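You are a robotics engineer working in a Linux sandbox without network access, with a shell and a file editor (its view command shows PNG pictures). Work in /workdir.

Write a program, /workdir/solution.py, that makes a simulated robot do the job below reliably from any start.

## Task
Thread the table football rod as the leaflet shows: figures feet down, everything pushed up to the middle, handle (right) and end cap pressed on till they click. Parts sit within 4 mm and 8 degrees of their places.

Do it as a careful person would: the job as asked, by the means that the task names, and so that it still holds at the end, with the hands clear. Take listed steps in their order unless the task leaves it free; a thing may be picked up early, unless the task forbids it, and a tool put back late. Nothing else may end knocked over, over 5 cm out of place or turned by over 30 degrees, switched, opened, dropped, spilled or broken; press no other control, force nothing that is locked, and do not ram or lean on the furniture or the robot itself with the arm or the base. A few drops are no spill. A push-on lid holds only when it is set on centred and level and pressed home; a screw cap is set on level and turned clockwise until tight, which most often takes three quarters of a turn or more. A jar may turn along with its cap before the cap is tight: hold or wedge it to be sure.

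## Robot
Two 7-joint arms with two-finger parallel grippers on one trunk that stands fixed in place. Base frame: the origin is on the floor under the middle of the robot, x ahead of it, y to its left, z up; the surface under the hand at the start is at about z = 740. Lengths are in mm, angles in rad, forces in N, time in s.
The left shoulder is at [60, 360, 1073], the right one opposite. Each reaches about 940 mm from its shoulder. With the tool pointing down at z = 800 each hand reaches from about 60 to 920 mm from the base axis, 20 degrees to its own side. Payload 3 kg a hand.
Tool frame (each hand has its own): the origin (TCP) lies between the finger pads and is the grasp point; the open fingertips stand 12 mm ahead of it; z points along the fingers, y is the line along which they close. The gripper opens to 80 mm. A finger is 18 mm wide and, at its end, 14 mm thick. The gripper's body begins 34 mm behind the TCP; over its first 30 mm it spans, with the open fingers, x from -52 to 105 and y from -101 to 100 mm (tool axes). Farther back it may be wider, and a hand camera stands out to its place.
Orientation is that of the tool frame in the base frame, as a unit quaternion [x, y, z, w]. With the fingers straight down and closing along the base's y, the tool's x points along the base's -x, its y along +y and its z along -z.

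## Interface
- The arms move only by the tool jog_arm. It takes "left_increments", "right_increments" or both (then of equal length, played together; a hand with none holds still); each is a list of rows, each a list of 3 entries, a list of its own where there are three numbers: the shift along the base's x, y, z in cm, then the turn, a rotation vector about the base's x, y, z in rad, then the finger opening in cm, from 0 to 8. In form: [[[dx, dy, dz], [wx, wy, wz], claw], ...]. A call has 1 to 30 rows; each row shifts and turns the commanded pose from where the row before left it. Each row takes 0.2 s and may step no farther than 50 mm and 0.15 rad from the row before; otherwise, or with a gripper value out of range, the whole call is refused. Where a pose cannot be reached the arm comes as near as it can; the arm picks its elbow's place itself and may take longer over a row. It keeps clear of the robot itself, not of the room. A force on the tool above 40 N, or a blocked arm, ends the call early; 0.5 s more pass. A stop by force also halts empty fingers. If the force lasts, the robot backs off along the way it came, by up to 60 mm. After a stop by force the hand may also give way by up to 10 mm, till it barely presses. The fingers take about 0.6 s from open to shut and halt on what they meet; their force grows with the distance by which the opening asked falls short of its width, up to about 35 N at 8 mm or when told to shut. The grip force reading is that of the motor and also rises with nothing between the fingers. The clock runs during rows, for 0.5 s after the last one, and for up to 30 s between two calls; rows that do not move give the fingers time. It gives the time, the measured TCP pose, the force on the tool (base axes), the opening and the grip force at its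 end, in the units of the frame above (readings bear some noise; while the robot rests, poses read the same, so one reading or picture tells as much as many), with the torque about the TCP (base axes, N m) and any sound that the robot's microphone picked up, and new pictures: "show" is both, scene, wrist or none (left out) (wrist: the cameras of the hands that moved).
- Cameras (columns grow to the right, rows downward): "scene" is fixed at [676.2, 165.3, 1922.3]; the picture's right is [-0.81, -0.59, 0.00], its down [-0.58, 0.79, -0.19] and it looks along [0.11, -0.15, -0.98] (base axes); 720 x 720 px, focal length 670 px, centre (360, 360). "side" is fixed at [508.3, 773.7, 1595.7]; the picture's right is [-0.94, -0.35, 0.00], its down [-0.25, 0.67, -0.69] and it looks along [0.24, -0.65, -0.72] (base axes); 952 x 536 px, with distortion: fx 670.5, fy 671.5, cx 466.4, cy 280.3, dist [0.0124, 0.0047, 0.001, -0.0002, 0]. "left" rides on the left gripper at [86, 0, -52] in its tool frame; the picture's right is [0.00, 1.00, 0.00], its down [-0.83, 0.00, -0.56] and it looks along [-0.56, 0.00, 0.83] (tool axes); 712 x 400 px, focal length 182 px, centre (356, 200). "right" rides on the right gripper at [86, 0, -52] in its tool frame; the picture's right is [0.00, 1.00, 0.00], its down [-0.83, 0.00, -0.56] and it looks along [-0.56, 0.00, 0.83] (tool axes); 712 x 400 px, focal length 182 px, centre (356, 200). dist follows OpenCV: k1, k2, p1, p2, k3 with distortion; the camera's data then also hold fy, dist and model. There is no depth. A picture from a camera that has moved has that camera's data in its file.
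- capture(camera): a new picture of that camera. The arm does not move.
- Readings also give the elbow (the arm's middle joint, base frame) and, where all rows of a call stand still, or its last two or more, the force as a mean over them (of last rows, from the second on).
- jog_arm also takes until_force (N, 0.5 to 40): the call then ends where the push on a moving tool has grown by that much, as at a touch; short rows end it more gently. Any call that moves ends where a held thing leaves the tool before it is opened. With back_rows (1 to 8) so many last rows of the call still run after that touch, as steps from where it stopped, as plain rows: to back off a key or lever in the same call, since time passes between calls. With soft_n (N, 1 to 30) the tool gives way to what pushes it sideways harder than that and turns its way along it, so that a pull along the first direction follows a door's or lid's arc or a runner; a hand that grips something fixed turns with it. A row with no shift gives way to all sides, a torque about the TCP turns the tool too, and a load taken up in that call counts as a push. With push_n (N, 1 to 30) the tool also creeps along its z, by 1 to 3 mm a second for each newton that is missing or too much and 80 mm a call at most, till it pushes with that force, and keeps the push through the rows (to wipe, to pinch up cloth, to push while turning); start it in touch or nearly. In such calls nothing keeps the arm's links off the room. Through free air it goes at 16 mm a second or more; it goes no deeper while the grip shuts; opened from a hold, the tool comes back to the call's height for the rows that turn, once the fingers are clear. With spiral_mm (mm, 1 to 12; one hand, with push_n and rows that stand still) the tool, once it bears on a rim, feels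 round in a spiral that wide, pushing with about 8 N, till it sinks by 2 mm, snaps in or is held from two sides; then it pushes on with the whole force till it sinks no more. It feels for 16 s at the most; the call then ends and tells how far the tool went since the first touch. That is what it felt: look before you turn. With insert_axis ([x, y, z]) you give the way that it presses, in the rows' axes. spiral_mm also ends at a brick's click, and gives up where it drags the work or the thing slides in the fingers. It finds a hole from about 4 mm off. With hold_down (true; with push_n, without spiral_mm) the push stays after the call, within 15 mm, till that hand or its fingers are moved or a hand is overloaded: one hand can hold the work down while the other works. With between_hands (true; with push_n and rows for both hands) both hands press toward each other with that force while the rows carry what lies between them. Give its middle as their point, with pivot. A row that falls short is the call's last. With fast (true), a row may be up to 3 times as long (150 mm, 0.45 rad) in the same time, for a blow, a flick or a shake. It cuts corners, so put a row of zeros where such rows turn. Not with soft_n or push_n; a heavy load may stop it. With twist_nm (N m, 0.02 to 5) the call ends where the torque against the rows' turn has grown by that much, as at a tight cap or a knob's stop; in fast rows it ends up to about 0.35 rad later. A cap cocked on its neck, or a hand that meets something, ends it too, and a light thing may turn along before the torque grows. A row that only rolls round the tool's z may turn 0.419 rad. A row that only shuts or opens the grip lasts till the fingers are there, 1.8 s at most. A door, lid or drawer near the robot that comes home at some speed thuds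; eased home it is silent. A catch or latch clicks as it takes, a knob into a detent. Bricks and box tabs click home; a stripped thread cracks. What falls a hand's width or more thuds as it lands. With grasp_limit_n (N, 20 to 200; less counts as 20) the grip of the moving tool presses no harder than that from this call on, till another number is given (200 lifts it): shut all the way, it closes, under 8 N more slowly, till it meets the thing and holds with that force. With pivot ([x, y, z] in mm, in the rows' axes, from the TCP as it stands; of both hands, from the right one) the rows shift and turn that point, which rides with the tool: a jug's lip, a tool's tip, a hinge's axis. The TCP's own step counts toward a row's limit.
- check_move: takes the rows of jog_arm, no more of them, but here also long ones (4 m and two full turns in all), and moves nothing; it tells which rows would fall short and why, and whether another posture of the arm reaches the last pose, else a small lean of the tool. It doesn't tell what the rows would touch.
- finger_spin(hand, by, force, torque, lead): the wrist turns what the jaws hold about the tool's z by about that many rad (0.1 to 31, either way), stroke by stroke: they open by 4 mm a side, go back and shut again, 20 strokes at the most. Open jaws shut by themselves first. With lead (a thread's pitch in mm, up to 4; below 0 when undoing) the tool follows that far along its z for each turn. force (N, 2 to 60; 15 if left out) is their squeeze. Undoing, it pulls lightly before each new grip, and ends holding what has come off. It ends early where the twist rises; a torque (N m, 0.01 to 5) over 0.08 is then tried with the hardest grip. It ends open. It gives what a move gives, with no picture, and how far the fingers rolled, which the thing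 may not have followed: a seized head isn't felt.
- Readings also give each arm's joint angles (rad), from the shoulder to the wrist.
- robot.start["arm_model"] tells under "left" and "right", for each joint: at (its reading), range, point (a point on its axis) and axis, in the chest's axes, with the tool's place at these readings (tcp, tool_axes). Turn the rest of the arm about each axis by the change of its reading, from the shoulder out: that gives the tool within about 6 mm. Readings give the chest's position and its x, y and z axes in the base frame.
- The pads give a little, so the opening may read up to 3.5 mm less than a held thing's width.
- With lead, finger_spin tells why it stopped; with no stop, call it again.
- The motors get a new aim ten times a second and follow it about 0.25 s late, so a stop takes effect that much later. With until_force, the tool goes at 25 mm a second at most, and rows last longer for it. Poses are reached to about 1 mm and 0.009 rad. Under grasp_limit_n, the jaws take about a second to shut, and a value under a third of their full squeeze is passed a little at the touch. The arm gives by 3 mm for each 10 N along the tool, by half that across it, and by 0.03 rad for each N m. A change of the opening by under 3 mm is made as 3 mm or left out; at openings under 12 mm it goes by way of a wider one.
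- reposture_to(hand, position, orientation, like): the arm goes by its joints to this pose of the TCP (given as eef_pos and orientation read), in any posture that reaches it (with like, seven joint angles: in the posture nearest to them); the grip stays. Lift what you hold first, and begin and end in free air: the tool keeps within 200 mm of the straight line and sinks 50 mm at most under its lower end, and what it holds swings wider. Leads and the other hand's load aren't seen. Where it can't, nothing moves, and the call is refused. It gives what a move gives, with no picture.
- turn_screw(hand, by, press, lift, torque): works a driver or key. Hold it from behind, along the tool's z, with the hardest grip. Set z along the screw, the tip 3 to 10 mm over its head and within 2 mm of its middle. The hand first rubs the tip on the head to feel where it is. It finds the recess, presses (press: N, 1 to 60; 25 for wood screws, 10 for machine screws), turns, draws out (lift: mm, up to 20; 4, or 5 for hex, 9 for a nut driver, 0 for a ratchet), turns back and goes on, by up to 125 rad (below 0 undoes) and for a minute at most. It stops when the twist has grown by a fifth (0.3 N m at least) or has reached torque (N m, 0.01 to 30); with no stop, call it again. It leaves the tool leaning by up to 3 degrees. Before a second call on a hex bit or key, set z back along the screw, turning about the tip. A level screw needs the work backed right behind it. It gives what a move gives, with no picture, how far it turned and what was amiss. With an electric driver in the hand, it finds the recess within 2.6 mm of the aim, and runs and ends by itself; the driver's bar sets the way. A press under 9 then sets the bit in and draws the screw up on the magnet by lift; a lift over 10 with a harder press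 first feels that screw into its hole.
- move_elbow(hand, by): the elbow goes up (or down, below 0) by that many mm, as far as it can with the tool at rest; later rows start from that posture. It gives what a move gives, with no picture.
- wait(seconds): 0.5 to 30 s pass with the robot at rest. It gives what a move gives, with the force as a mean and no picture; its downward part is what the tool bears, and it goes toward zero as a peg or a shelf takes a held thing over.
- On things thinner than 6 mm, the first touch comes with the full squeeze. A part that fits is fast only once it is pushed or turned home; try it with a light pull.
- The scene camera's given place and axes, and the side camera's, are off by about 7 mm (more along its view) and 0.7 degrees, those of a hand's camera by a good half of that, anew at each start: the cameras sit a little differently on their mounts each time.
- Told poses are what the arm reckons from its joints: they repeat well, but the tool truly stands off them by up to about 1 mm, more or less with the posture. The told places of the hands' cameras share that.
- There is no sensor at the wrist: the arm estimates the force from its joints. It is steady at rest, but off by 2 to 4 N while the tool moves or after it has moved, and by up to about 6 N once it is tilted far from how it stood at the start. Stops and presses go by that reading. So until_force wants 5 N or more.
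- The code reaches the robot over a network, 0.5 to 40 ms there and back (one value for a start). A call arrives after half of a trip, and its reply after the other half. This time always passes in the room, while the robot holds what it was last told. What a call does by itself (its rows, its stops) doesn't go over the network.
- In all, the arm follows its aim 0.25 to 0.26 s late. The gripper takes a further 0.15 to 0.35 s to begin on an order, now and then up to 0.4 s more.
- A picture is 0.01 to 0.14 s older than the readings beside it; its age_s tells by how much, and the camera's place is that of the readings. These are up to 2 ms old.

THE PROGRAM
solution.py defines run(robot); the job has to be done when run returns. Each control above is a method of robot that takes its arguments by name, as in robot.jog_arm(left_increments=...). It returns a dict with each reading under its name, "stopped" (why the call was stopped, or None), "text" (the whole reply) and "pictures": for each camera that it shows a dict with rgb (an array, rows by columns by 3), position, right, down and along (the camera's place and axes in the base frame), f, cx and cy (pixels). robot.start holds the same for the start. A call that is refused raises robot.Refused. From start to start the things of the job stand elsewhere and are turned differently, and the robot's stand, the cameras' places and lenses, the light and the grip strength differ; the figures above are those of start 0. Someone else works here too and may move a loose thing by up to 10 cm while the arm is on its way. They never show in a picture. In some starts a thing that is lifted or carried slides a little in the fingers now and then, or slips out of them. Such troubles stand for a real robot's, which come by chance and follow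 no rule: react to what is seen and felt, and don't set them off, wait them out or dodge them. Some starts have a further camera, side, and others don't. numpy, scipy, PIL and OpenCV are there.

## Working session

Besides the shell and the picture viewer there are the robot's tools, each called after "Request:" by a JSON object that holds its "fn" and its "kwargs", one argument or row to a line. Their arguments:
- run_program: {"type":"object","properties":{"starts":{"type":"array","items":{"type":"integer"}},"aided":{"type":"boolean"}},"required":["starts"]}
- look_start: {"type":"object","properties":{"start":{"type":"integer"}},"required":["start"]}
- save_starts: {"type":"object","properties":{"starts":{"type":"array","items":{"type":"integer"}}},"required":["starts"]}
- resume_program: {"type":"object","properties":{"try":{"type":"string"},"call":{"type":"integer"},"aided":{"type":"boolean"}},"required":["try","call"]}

Start 0 reads:
time: 0.0
left_eef_pos: [507.3, 207.5, 1112.0]
left_orientation: [0.0, 1.0, 0.0, 0.0]
left_contact_force: [0.0, 0.0, 0.0]
left_wrist_torque: [0.0, 0.0, 0.0]
left_gripper_width: 80.0
left_grip_force: 0.1
left_joint angles: [0.169, -0.258, 0.147, 2.244, 0.04, 1.154, 0.297]
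left_elbow: [55.8, 348.2, 1398.9]
right_eef_pos: [634.8, -251.4, 1149.9]
right_orientation: [0.0, 1.0, 0.0, 0.0]
right_contact_force: [0.0, 0.0, 0.0]
right_wrist_torque: [0.0, 0.0, 0.0]
right_gripper_width: 80.0
right_grip_force: 0.1
right_joint angles: [0.099, 0.072, 0.091, 1.777, -0.007, 1.295, 0.192]
right_elbow: [163.1, -341.9, 1382.0]
chest position: [0.1, 0.1, 1072.8]
chest axes: [[1.0, 0.0, 0.0], [0.0, 1.0, 0.0], [0.0, 0.0, 1.0]]
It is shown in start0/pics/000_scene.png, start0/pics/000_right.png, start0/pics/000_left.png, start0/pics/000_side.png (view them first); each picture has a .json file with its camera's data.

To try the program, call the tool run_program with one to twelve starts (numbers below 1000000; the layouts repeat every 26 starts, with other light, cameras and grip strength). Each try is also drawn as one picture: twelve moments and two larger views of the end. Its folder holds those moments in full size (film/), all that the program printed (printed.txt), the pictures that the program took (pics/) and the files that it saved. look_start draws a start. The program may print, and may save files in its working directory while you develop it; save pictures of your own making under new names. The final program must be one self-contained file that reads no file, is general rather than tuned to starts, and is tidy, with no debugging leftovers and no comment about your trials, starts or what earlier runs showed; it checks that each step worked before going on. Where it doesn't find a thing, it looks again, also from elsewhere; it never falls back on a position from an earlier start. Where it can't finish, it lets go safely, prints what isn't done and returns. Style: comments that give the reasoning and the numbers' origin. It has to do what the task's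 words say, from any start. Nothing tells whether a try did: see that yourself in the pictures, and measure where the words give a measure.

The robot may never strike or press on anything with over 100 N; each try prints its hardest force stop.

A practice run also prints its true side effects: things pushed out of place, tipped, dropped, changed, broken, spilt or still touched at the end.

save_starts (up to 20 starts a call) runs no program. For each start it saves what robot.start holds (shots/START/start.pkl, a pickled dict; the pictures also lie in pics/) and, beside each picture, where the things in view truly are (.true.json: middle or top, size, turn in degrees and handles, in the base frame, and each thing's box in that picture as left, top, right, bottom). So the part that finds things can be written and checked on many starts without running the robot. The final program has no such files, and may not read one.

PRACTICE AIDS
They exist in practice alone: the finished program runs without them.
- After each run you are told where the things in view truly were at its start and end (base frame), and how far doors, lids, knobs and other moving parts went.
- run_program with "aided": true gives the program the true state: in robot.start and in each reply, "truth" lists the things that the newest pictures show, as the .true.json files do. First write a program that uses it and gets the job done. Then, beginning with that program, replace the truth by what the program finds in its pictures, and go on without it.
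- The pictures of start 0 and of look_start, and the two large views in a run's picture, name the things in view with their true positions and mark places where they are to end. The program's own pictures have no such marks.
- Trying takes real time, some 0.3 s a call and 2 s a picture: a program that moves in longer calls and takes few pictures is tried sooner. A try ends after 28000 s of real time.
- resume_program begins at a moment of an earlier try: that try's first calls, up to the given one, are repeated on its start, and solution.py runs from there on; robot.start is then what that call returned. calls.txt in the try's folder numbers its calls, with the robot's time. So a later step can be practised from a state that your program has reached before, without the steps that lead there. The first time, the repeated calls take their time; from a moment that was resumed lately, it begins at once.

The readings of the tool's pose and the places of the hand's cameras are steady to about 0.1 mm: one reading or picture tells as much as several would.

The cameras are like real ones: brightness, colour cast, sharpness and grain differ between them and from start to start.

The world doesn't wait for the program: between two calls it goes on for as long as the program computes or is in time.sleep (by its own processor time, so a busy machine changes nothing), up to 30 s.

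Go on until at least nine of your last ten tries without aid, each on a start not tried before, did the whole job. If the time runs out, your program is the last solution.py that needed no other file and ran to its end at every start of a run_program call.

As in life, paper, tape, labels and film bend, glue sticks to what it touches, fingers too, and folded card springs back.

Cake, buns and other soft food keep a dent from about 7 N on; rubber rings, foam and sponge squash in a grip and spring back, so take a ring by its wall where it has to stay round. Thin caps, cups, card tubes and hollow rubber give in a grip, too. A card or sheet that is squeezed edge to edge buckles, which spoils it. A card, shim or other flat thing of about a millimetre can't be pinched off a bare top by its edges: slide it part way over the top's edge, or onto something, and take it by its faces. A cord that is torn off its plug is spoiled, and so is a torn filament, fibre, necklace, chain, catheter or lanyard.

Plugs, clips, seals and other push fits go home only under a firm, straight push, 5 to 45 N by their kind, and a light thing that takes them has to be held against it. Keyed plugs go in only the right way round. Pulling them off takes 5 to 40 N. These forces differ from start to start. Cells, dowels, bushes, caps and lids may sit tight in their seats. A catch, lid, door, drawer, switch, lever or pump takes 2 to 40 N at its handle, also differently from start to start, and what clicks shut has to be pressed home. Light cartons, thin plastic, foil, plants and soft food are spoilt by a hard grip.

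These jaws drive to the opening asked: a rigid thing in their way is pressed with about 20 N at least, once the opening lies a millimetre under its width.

```bash
cd /workdir; ls -laR . | head -50; cat start0/pics/*.json; nproc; python3 -c "import cv2, scipy, numpy; print(cv2.__version__, scipy.__version__, numpy.__version__)"
```

```text
.:
total 16
drwxr-xr-x  4 agent agent 4096 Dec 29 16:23 .
drwxr-xr-x 22 root  root  4096 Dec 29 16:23 ..
drwxr-xr-x  2 agent agent 4096 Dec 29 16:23 pics
drwxr-xr-x  3 agent agent 4096 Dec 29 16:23 start0

./pics:
total 8
drwxr-xr-x 2 agent agent 4096 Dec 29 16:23 .
drwxr-xr-x 4 agent agent 4096 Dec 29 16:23 ..

./start0:
total 12
drwxr-xr-x 3 agent agent 4096 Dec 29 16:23 .
drwxr-xr-x 4 agent agent 4096 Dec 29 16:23 ..
drwxr-xr-x 2 agent agent 4096 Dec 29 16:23 pics

./start0/pics:
total 2376
drwxr-xr-x 2 agent agent   4096 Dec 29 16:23 .
drwxr-xr-x 3 agent agent   4096 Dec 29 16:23 ..
-rw-r--r-- 1 agent agent    193 Jan  1  1970 000_left.json
-rw-r--r-- 1 agent agent 419270 Jan  1  1970 000_left.png
-rw-r--r-- 1 agent agent    191 Jan  1  1970 000_right.json
-rw-r--r-- 1 agent agent 329913 Jan  1  1970 000_right.png
-rw-r--r-- 1 agent agent    197 Jan  1  1970 000_scene.json
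-rw-r--r-- 1 agent agent 820805 Jan  1  1970 000_scene.png
-rw-r--r-- 1 agent agent    272 Jan  1  1970 000_side.json
-rw-r--r-- 1 agent agent 828637 Jan  1  1970 000_side.png
{"position": [422.6, 206.6, 1163.3], "right": [-0.0005, 1.0, 0.0007], "down": [0.8267, 0.0001, 0.5627], "along": [0.5627, 0.0009, -0.8267], "f": 182.1, "cx": 356.0, "cy": 200.0, "age_s": 0.049}{"position": [548.4, -251.0, 1202.3], "right": [0.0, 1.0, 0.0006], "down": [0.8263, -0.0003, 0.5633], "along": [0.5633, 0.0005, -0.8263], "f": 182.1, "cx": 356.0, "cy": 200.0, "age_s": 0.022}{"position": [676.2, 165.3, 1922.3], "right": [-0.8055, -0.5926, 0.0], "down": [-0.5822, 0.7914, -0.1864], "along": [0.1105, -0.1502, -0.9825], "f": 670.1, "cx": 360.0, "cy": 360.0, "age_s": 0.112}{"position": [508.3, 773.7, 1595.7], "right": [-0.9359, -0.3521, 0.0], "down": [-0.2532, 0.673, -0.695], "along": [0.2447, -0.6504, -0.7191], "f": 670.5, "cx": 466.4, "cy": 280.3, "fy": 671.5, "dist": [0.0124, 0.0047, 0.001, -0.0002, 0], "model": "radial", "age_s": 0.073}2
4.12.0 1.16.1 2.3.5
```

View /workdir/start0/pics/000_scene.png

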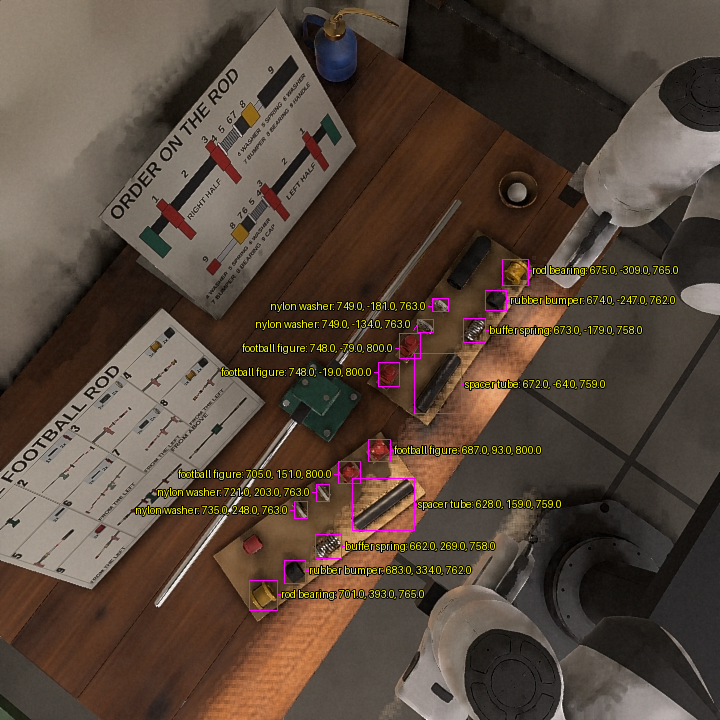

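View /workdir/start0/pics/000_side.png

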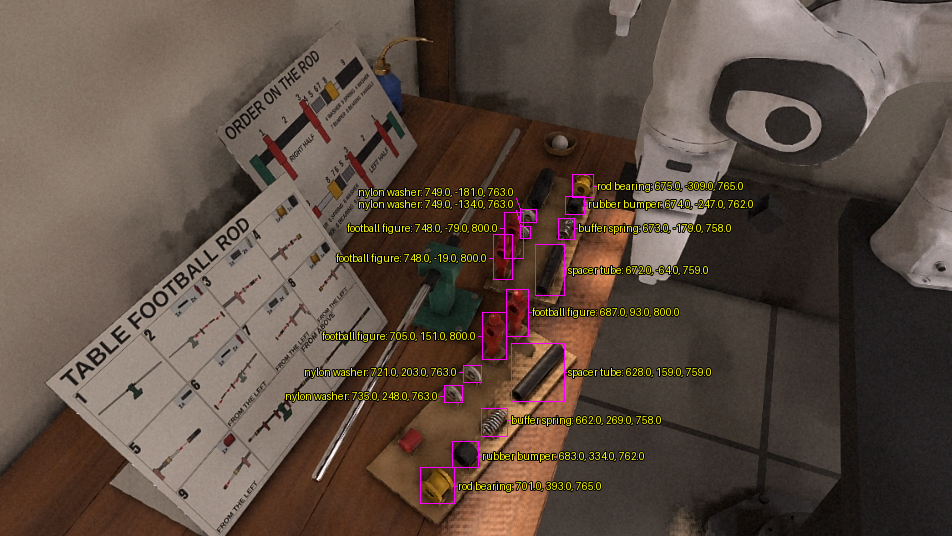

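View /workdir/start0/pics/000_left.png

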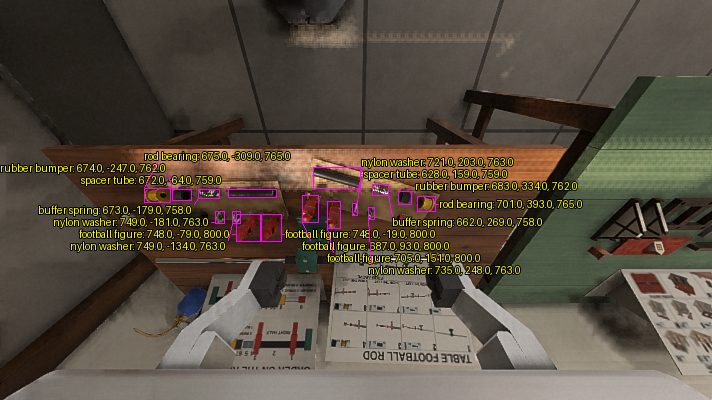

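View /workdir/start0/pics/000_right.png

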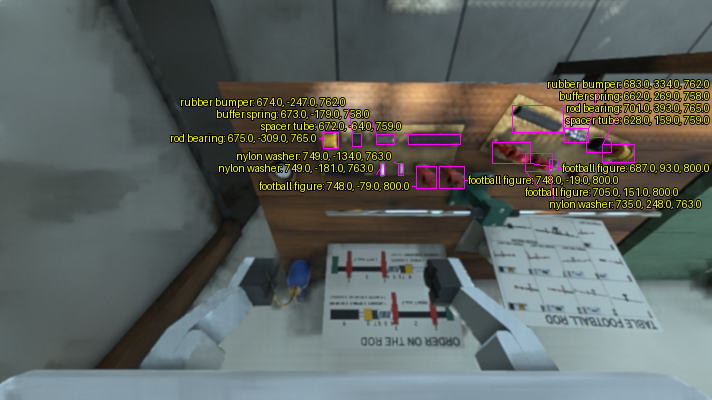

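Request:
{"fn": "save_starts", "kwargs": {
  "starts": [0,1,2,3,4,5,6,7,8,9,10,11,12,13,14,15,16,17,18,19]
}}

```text
shots/0: start.pkl, pics/000_scene.true.json, pics/000_right.true.json, pics/000_left.true.json, pics/000_side.true.json
shots/1: start.pkl, pics/000_scene.true.json, pics/000_right.true.json, pics/000_left.true.json, pics/000_side.true.json
shots/2: start.pkl, pics/000_scene.true.json, pics/000_right.true.json, pics/000_left.true.json, pics/000_side.true.json
shots/3: start.pkl, pics/000_scene.true.json, pics/000_right.true.json, pics/000_left.true.json, pics/000_side.true.json
shots/4: start.pkl, pics/000_scene.true.json, pics/000_right.true.json, pics/000_left.true.json, pics/000_side.true.json
shots/5: start.pkl, pics/000_scene.true.json, pics/000_right.true.json, pics/000_left.true.json, pics/000_side.true.json
shots/6: start.pkl, pics/000_scene.true.json, pics/000_right.true.json, pics/000_left.true.json, pics/000_side.true.json
shots/7: start.pkl, pics/000_scene.true.json, pics/000_right.true.json, pics/000_left.true.json, pics/000_side.true.json
shots/8: start.pkl, pics/000_scene.true.json, pics/000_right.true.json, pics/000_left.true.json, pics/000_side.true.json
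shots/9: start.pkl, pics/000_scene.true.json, pics/000_right.true.json, pics/000_left.true.json, pics/000_side.true.json
shots/10: start.pkl, pics/000_scene.true.json, pics/000_right.true.json, pics/000_left.true.json, pics/000_side.true.json
shots/11: start.pkl, pics/000_scene.true.json, pics/000_right.true.json, pics/000_left.true.json, pics/000_side.true.json
shots/12: start.pkl, pics/000_scene.true.json, pics/000_right.true.json, pics/000_left.true.json, pics/000_side.true.json
shots/13: start.pkl, pics/000_scene.true.json, pics/000_right.true.json, pics/000_left.true.json, pics/000_side.true.json
shots/14: start.pkl, pics/000_scene.true.json, pics/000_right.true.json, pics/000_left.true.json, pics/000_side.true.json
shots/15: start.pkl, pics/000_scene.true.json, pics/000_right.true.json, pics/000_left.true.json, pics/000_side.true.json
shots/16: start.pkl, pics/000_scene.true.json, pics/000_right.true.json, pics/000_left.true.json, pics/000_side.true.json
shots/17: start.pkl, pics/000_scene.true.json, pics/000_right.true.json, pics/000_left.true.json, pics/000_side.true.json
shots/18: start.pkl, pics/000_scene.true.json, pics/000_right.true.json, pics/000_left.true.json, pics/000_side.true.json
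shots/19: start.pkl, pics/000_scene.true.json, pics/000_right.true.json, pics/000_left.true.json, pics/000_side.true.json
```

Request:
{"fn": "save_starts", "kwargs": {
  "starts": [20,21,22,23,24,25,26,27,28,29,30,31,32,33,34,35,36,37,38,39]
}}

```text
shots/20: start.pkl, pics/000_scene.true.json, pics/000_right.true.json, pics/000_left.true.json, pics/000_side.true.json
shots/21: start.pkl, pics/000_scene.true.json, pics/000_right.true.json, pics/000_left.true.json, pics/000_side.true.json
shots/22: start.pkl, pics/000_scene.true.json, pics/000_right.true.json, pics/000_left.true.json, pics/000_side.true.json
shots/23: start.pkl, pics/000_scene.true.json, pics/000_right.true.json, pics/000_left.true.json, pics/000_side.true.json
shots/24: start.pkl, pics/000_scene.true.json, pics/000_right.true.json, pics/000_left.true.json, pics/000_side.true.json
shots/25: start.pkl, pics/000_scene.true.json, pics/000_right.true.json, pics/000_left.true.json, pics/000_side.true.json
shots/26: start.pkl, pics/000_scene.true.json, pics/000_right.true.json, pics/000_left.true.json, pics/000_side.true.json
shots/27: start.pkl, pics/000_scene.true.json, pics/000_right.true.json, pics/000_left.true.json, pics/000_side.true.json
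shots/28: start.pkl, pics/000_scene.true.json, pics/000_right.true.json, pics/000_left.true.json, pics/000_side.true.json
shots/29: start.pkl, pics/000_scene.true.json, pics/000_right.true.json, pics/000_left.true.json, pics/000_side.true.json
shots/30: start.pkl, pics/000_scene.true.json, pics/000_right.true.json, pics/000_left.true.json, pics/000_side.true.json
shots/31: start.pkl, pics/000_scene.true.json, pics/000_right.true.json, pics/000_left.true.json, pics/000_side.true.json
shots/32: start.pkl, pics/000_scene.true.json, pics/000_right.true.json, pics/000_left.true.json, pics/000_side.true.json
shots/33: start.pkl, pics/000_scene.true.json, pics/000_right.true.json, pics/000_left.true.json, pics/000_side.true.json
shots/34: start.pkl, pics/000_scene.true.json, pics/000_right.true.json, pics/000_left.true.json, pics/000_side.true.json
shots/35: start.pkl, pics/000_scene.true.json, pics/000_right.true.json, pics/000_left.true.json, pics/000_side.true.json
shots/36: start.pkl, pics/000_scene.true.json, pics/000_right.true.json, pics/000_left.true.json, pics/000_side.true.json
shots/37: start.pkl, pics/000_scene.true.json, pics/000_right.true.json, pics/000_left.true.json, pics/000_side.true.json
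shots/38: start.pkl, pics/000_scene.true.json, pics/000_right.true.json, pics/000_left.true.json, pics/000_side.true.json
shots/39: start.pkl, pics/000_scene.true.json, pics/000_right.true.json, pics/000_left.true.json, pics/000_side.true.json
```

```bash
cd /workdir; ls -R shots/0; cat shots/0/pics/000_scene.true.json; echo; python3 -c "
import pickle
d=pickle.load(open('shots/0/start.pkl','rb'))
for k,v in d.items():
    if k=='pictures':
        for c,p in v.items(): print(c,{a:(b if a!='rgb' else b.shape) for a,b in p.items()})
    else: print(k,v)
"
```

```text
shots/0:
pics
start.pkl

shots/0/pics:
000_left.json
000_left.png
000_left.true.json
000_right.json
000_right.png
000_right.true.json
000_scene.json
000_scene.png
000_scene.true.json
000_side.json
000_side.png
000_side.true.json
{"time_s": 0.0, "things": [{"name": "football figure", "centre": [748.0, -19.0, 800.0], "size": [24.0, 26.0, 104.0], "yaw": -89.0, "tilt": 0, "foot_top_z": [748.0, 852.0], "box": [378, 362, 399, 386]}, {"name": "spacer tube", "centre": [672.0, -64.0, 759.0], "size": [116.0, 21.0, 21.0], "yaw": -89.0, "tilt": 0, "foot_top_z": [748.0, 769.0], "box": [414, 353, 461, 413]}, {"name": "football figure", "centre": [748.0, -79.0, 800.0], "size": [24.0, 26.0, 104.0], "yaw": -89.0, "tilt": 0, "foot_top_z": [748.0, 852.0], "box": [399, 333, 420, 358]}, {"name": "nylon washer", "centre": [749.0, -134.0, 763.0], "size": [5.0, 31.0, 31.0], "yaw": -89.0, "tilt": 0, "foot_top_z": [748.0, 779.0], "box": [417, 319, 433, 332]}, {"name": "buffer spring", "centre": [673.0, -179.0, 758.0], "size": [40.0, 21.0, 21.0], "yaw": -89.0, "tilt": 0, "foot_top_z": [748.0, 769.0], "box": [463, 318, 485, 342]}, {"name": "nylon washer", "centre": [749.0, -181.0, 763.0], "size": [5.0, 31.0, 31.0], "yaw": -89.0, "tilt":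 0, "foot_top_z": [748.0, 779.0], "box": [432, 298, 448, 311]}, {"name": "rubber bumper", "centre": [674.0, -247.0, 762.0], "size": [22.0, 29.0, 29.0], "yaw": -89.0, "tilt": 0, "foot_top_z": [748.0, 777.0], "box": [485, 290, 506, 310]}, {"name": "rod bearing", "centre": [675.0, -309.0, 765.0], "size": [30.0, 35.0, 35.0], "yaw": -89.0, "tilt": 0, "foot_top_z": [748.0, 783.0], "box": [502, 259, 528, 285]}, {"name": "football figure", "centre": [687.0, 93.0, 800.0], "size": [24.0, 26.0, 104.0], "yaw": -107.0, "tilt": 0, "foot_top_z": [748.0, 852.0], "box": [368, 439, 390, 461]}, {"name": "spacer tube", "centre": [628.0, 159.0, 759.0], "size": [116.0, 21.0, 21.0], "yaw": -107.0, "tilt": 0, "foot_top_z": [748.0, 769.0], "box": [352, 478, 414, 530]}, {"name": "football figure", "centre": [705.0, 151.0, 800.0], "size": [24.0, 26.0, 104.0], "yaw": -107.0, "tilt": 0, "foot_top_z": [748.0, 852.0], "box": [338, 461, 360, 483]}, {"name": "nylon washer", "centre": [721.0, 203.0, 763.0], "size": [5.0, 31.0, 31.0], "yaw": -107.0, "tilt": 0, "foot_top_z": [748.0, 779.0], "box": [316, 484, 329, 501]}, {"name": "buffer spring", "centre": [662.0, 269.0, 758.0], "size": [40.0, 21.0, 21.0], "yaw": -107.0, "tilt": 0, "foot_top_z": [748.0, 769.0], "box": [315, 534, 341, 558]}, {"name": "nylon washer", "centre": [735.0, 248.0, 763.0], "size": [5.0, 31.0, 31.0], "yaw": -107.0, "tilt": 0, "foot_top_z": [748.0, 779.0], "box": [294, 501, 307, 518]}, {"name": "rubber bumper", "centre": [683.0, 334.0, 762.0], "size": [22.0, 29.0, 29.0], "yaw": -107.0, "tilt": 0, "foot_top_z": [748.0, 777.0], "box": [284, 560, 305, 583]}, {"name": "rod bearing", "centre": [701.0, 393.0, 765.0], "size": [30.0, 35.0, 35.0], "yaw": -107.0, "tilt": 0, "foot_top_z": [748.0, 783.0], "box": [249, 580, 277, 610]}]}
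stopped None
text time: 0.0
left_eef_pos: [507.3, 207.5, 1112.0]
left_orientation: [0.0, 1.0, 0.0, 0.0]
left_contact_force: [0.0, 0.0, 0.0]
left_wrist_torque: [0.0, 0.0, 0.0]
left_gripper_width: 80.0
left_grip_force: 0.1
left_joint angles: [0.169, -0.258, 0.147, 2.244, 0.04, 1.154, 0.297]
left_elbow: [55.8, 348.2, 1398.9]
right_eef_pos: [634.8, -251.4, 1149.9]
right_orientation: [0.0, 1.0, 0.0, 0.0]
right_contact_force: [0.0, 0.0, 0.0]
right_wrist_torque: [0.0, 0.0, 0.0]
right_gripper_width: 80.0
right_grip_force: 0.1
right_joint angles: [0.099, 0.072, 0.091, 1.777, -0.007, 1.295, 0.192]
right_elbow: [163.1, -341.9, 1382.0]
chest position: [0.1, 0.1, 1072.8]
chest axes: [[1.0, 0.0, 0.0], [0.0, 1.0, 0.0], [0.0, 0.0, 1.0]]
time 0.0
left_eef_pos [507.3, 207.5, 1112.0]
left_orientation [0.0, 1.0, 0.0, 0.0]
left_contact_force [0.0, 0.0, 0.0]
left_wrist_torque [0.0, 0.0, 0.0]
left_gripper_width 80.0
left_grip_force 0.1
left_joint angles [0.169, -0.258, 0.147, 2.244, 0.04, 1.154, 0.297]
left_elbow [55.8, 348.2, 1398.9]
right_eef_pos [634.8, -251.4, 1149.9]
right_orientation [0.0, 1.0, 0.0, 0.0]
right_contact_force [0.0, 0.0, 0.0]
right_wrist_torque [0.0, 0.0, 0.0]
right_gripper_width 80.0
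right_grip_force 0.1
right_joint angles [0.099, 0.072, 0.091, 1.777, -0.007, 1.295, 0.192]
right_elbow [163.1, -341.9, 1382.0]
chest position [0.1, 0.1, 1072.8]
chest axes [[1.0, 0.0, 0.0], [0.0, 1.0, 0.0], [0.0, 0.0, 1.0]]
scene {'position': array([ 676.2,  165.3, 1922.3]), 'right': array([-0.8055, -0.5926,  0.    ]), 'down': array([-0.5822,  0.7914, -0.1864]), 'along': array([ 0.1105, -0.1502, -0.9825]), 'f': 670.1, 'cx': 360.0, 'cy': 360.0, 'age_s': 0.112, 'rgb': (720, 720, 3)}
right {'position': array([ 548.4, -251. , 1202.3]), 'right': array([0.e+00, 1.e+00, 6.e-04]), 'down': array([ 8.263e-01, -3.000e-04,  5.633e-01]), 'along': array([ 5.633e-01,  5.000e-04, -8.263e-01]), 'f': 182.1, 'cx': 356.0, 'cy': 200.0, 'age_s': 0.022, 'rgb': (400, 712, 3)}
left {'position': array([ 422.6,  206.6, 1163.3]), 'right': array([-5.e-04,  1.e+00,  7.e-04]), 'down': array([8.267e-01, 1.000e-04, 5.627e-01]), 'along': array([ 0.5627,  0.0009, -0.8267]), 'f': 182.1, 'cx': 356.0, 'cy': 200.0, 'age_s': 0.049, 'rgb': (400, 712, 3)}
side {'position': array([ 508.3,  773.7, 1595.7]), 'right': array([-0.9359, -0.3521,  0.    ]), 'down': array([-0.2532,  0.673 , -0.695 ]), 'along': array([ 0.2447, -0.6504, -0.7191]), 'f': 670.5, 'cx': 466.4, 'cy': 280.3, 'fy': 671.5, 'dist': array([ 0.0124,  0.0047,  0.001 , -0.0002,  0.    ]), 'model': 'radial', 'age_s': 0.073, 'rgb': (536, 952, 3)}
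arm_model {'left': {'at': [0.17, -0.25796, 0.14696, 2.24432, 0.04049, 1.15331, 0.29583], 'range': [[-2.86234, 2.86234], [-1.72788, 1.72788], [-2.86234, 2.86234], [0.10472, 3.03687], [-2.86234, 2.86234], [-0.57596, 3.12414], [-3.64774, 2.07694]], 'point': [[60.0, 360.0, 0.0], [60.0, 360.0, 0.0], [-19.5, 373.6, 305.5], [56.3, 348.4, 326.4], [423.0, 233.2, 245.9], [423.0, 233.2, 245.9], [507.2, 207.6, 138.9]], 'axis': [[0.0, 0.0, -1.0], [0.1692, 0.9856, 0.0], [0.2515, -0.0432, -0.9669], [0.3069, 0.951, 0.0374], [-0.8744, 0.2662, 0.4057], [0.2914, 0.9566, 0.0003], [0.0002, -0.0004, 1.0]], 'slides': [False, False, False, False, False, False, False], 'tcp': [507.2, 207.6, 38.9], 'tool_axes': [[-1.0, -0.0002, 0.0002], [-0.0002, 1.0, 0.0004], [-0.0002, 0.0004, -1.0]]}, 'right': {'at': [0.10001, 0.07138, 0.09006, 1.77605, -0.00663, 1.29416, 0.19164], 'range': [[-2.86234, 2.86234], [-1.72788, 1.72788], [-2.86234, 2.86234], [0.10472, 3.03687], [-2.86234, 2.86234], [-0.57596, 3.12414], [-3.64774, 2.07694]], 'point': [[60.0, -360.0, 0.0], [60.0, -360.0, 0.0], [82.4, -357.7, 315.2], [163.3, -342.2, 309.3], [548.1, -268.1, 283.9], [548.1, -268.1, 283.9], [634.5, -251.3, 176.9]], 'axis': [[0.0, 0.0, 1.0], [-0.0999, 0.995, 0.0], [0.071, 0.0071, 0.9974], [-0.1887, 0.982, 0.0064], [0.9444, 0.1833, -0.2728], [-0.1905, 0.9817, 0.0], [0.0002, 0.0001, -1.0]], 'slides': [False, False, False, False, False, False, False], 'tcp': [634.6, -251.3, 76.9], 'tool_axes': [[-1.0, 0.0, -0.0002], [0.0, 1.0, 0.0001], [0.0002, 0.0001, -1.0]]}}
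```

```bash
cd /workdir; mkdir -p v; python3 -c "
import cv2
im=cv2.imread('shots/0/pics/000_scene.png')
cv2.imwrite('v/a.png',cv2.resize(im[0:330,80:380],None,fx=4,fy=4,interpolation=cv2.INTER_CUBIC))
cv2.imwrite('v/b.png',cv2.resize(im[180:640,140:560],None,fx=3,fy=3,interpolation=cv2.INTER_CUBIC))
im=cv2.imread('shots/0/pics/000_side.png')
cv2.imwrite('v/c.png',cv2.resize(im[0:536,30:430],None,fx=2.5,fy=2.5,interpolation=cv2.INTER_CUBIC))
cv2.imwrite('v/d.png',cv2.resize(im[110:536,300:630],None,fx=3,fy=3,interpolation=cv2.INTER_CUBIC))
"
```

```text
(no output)
```

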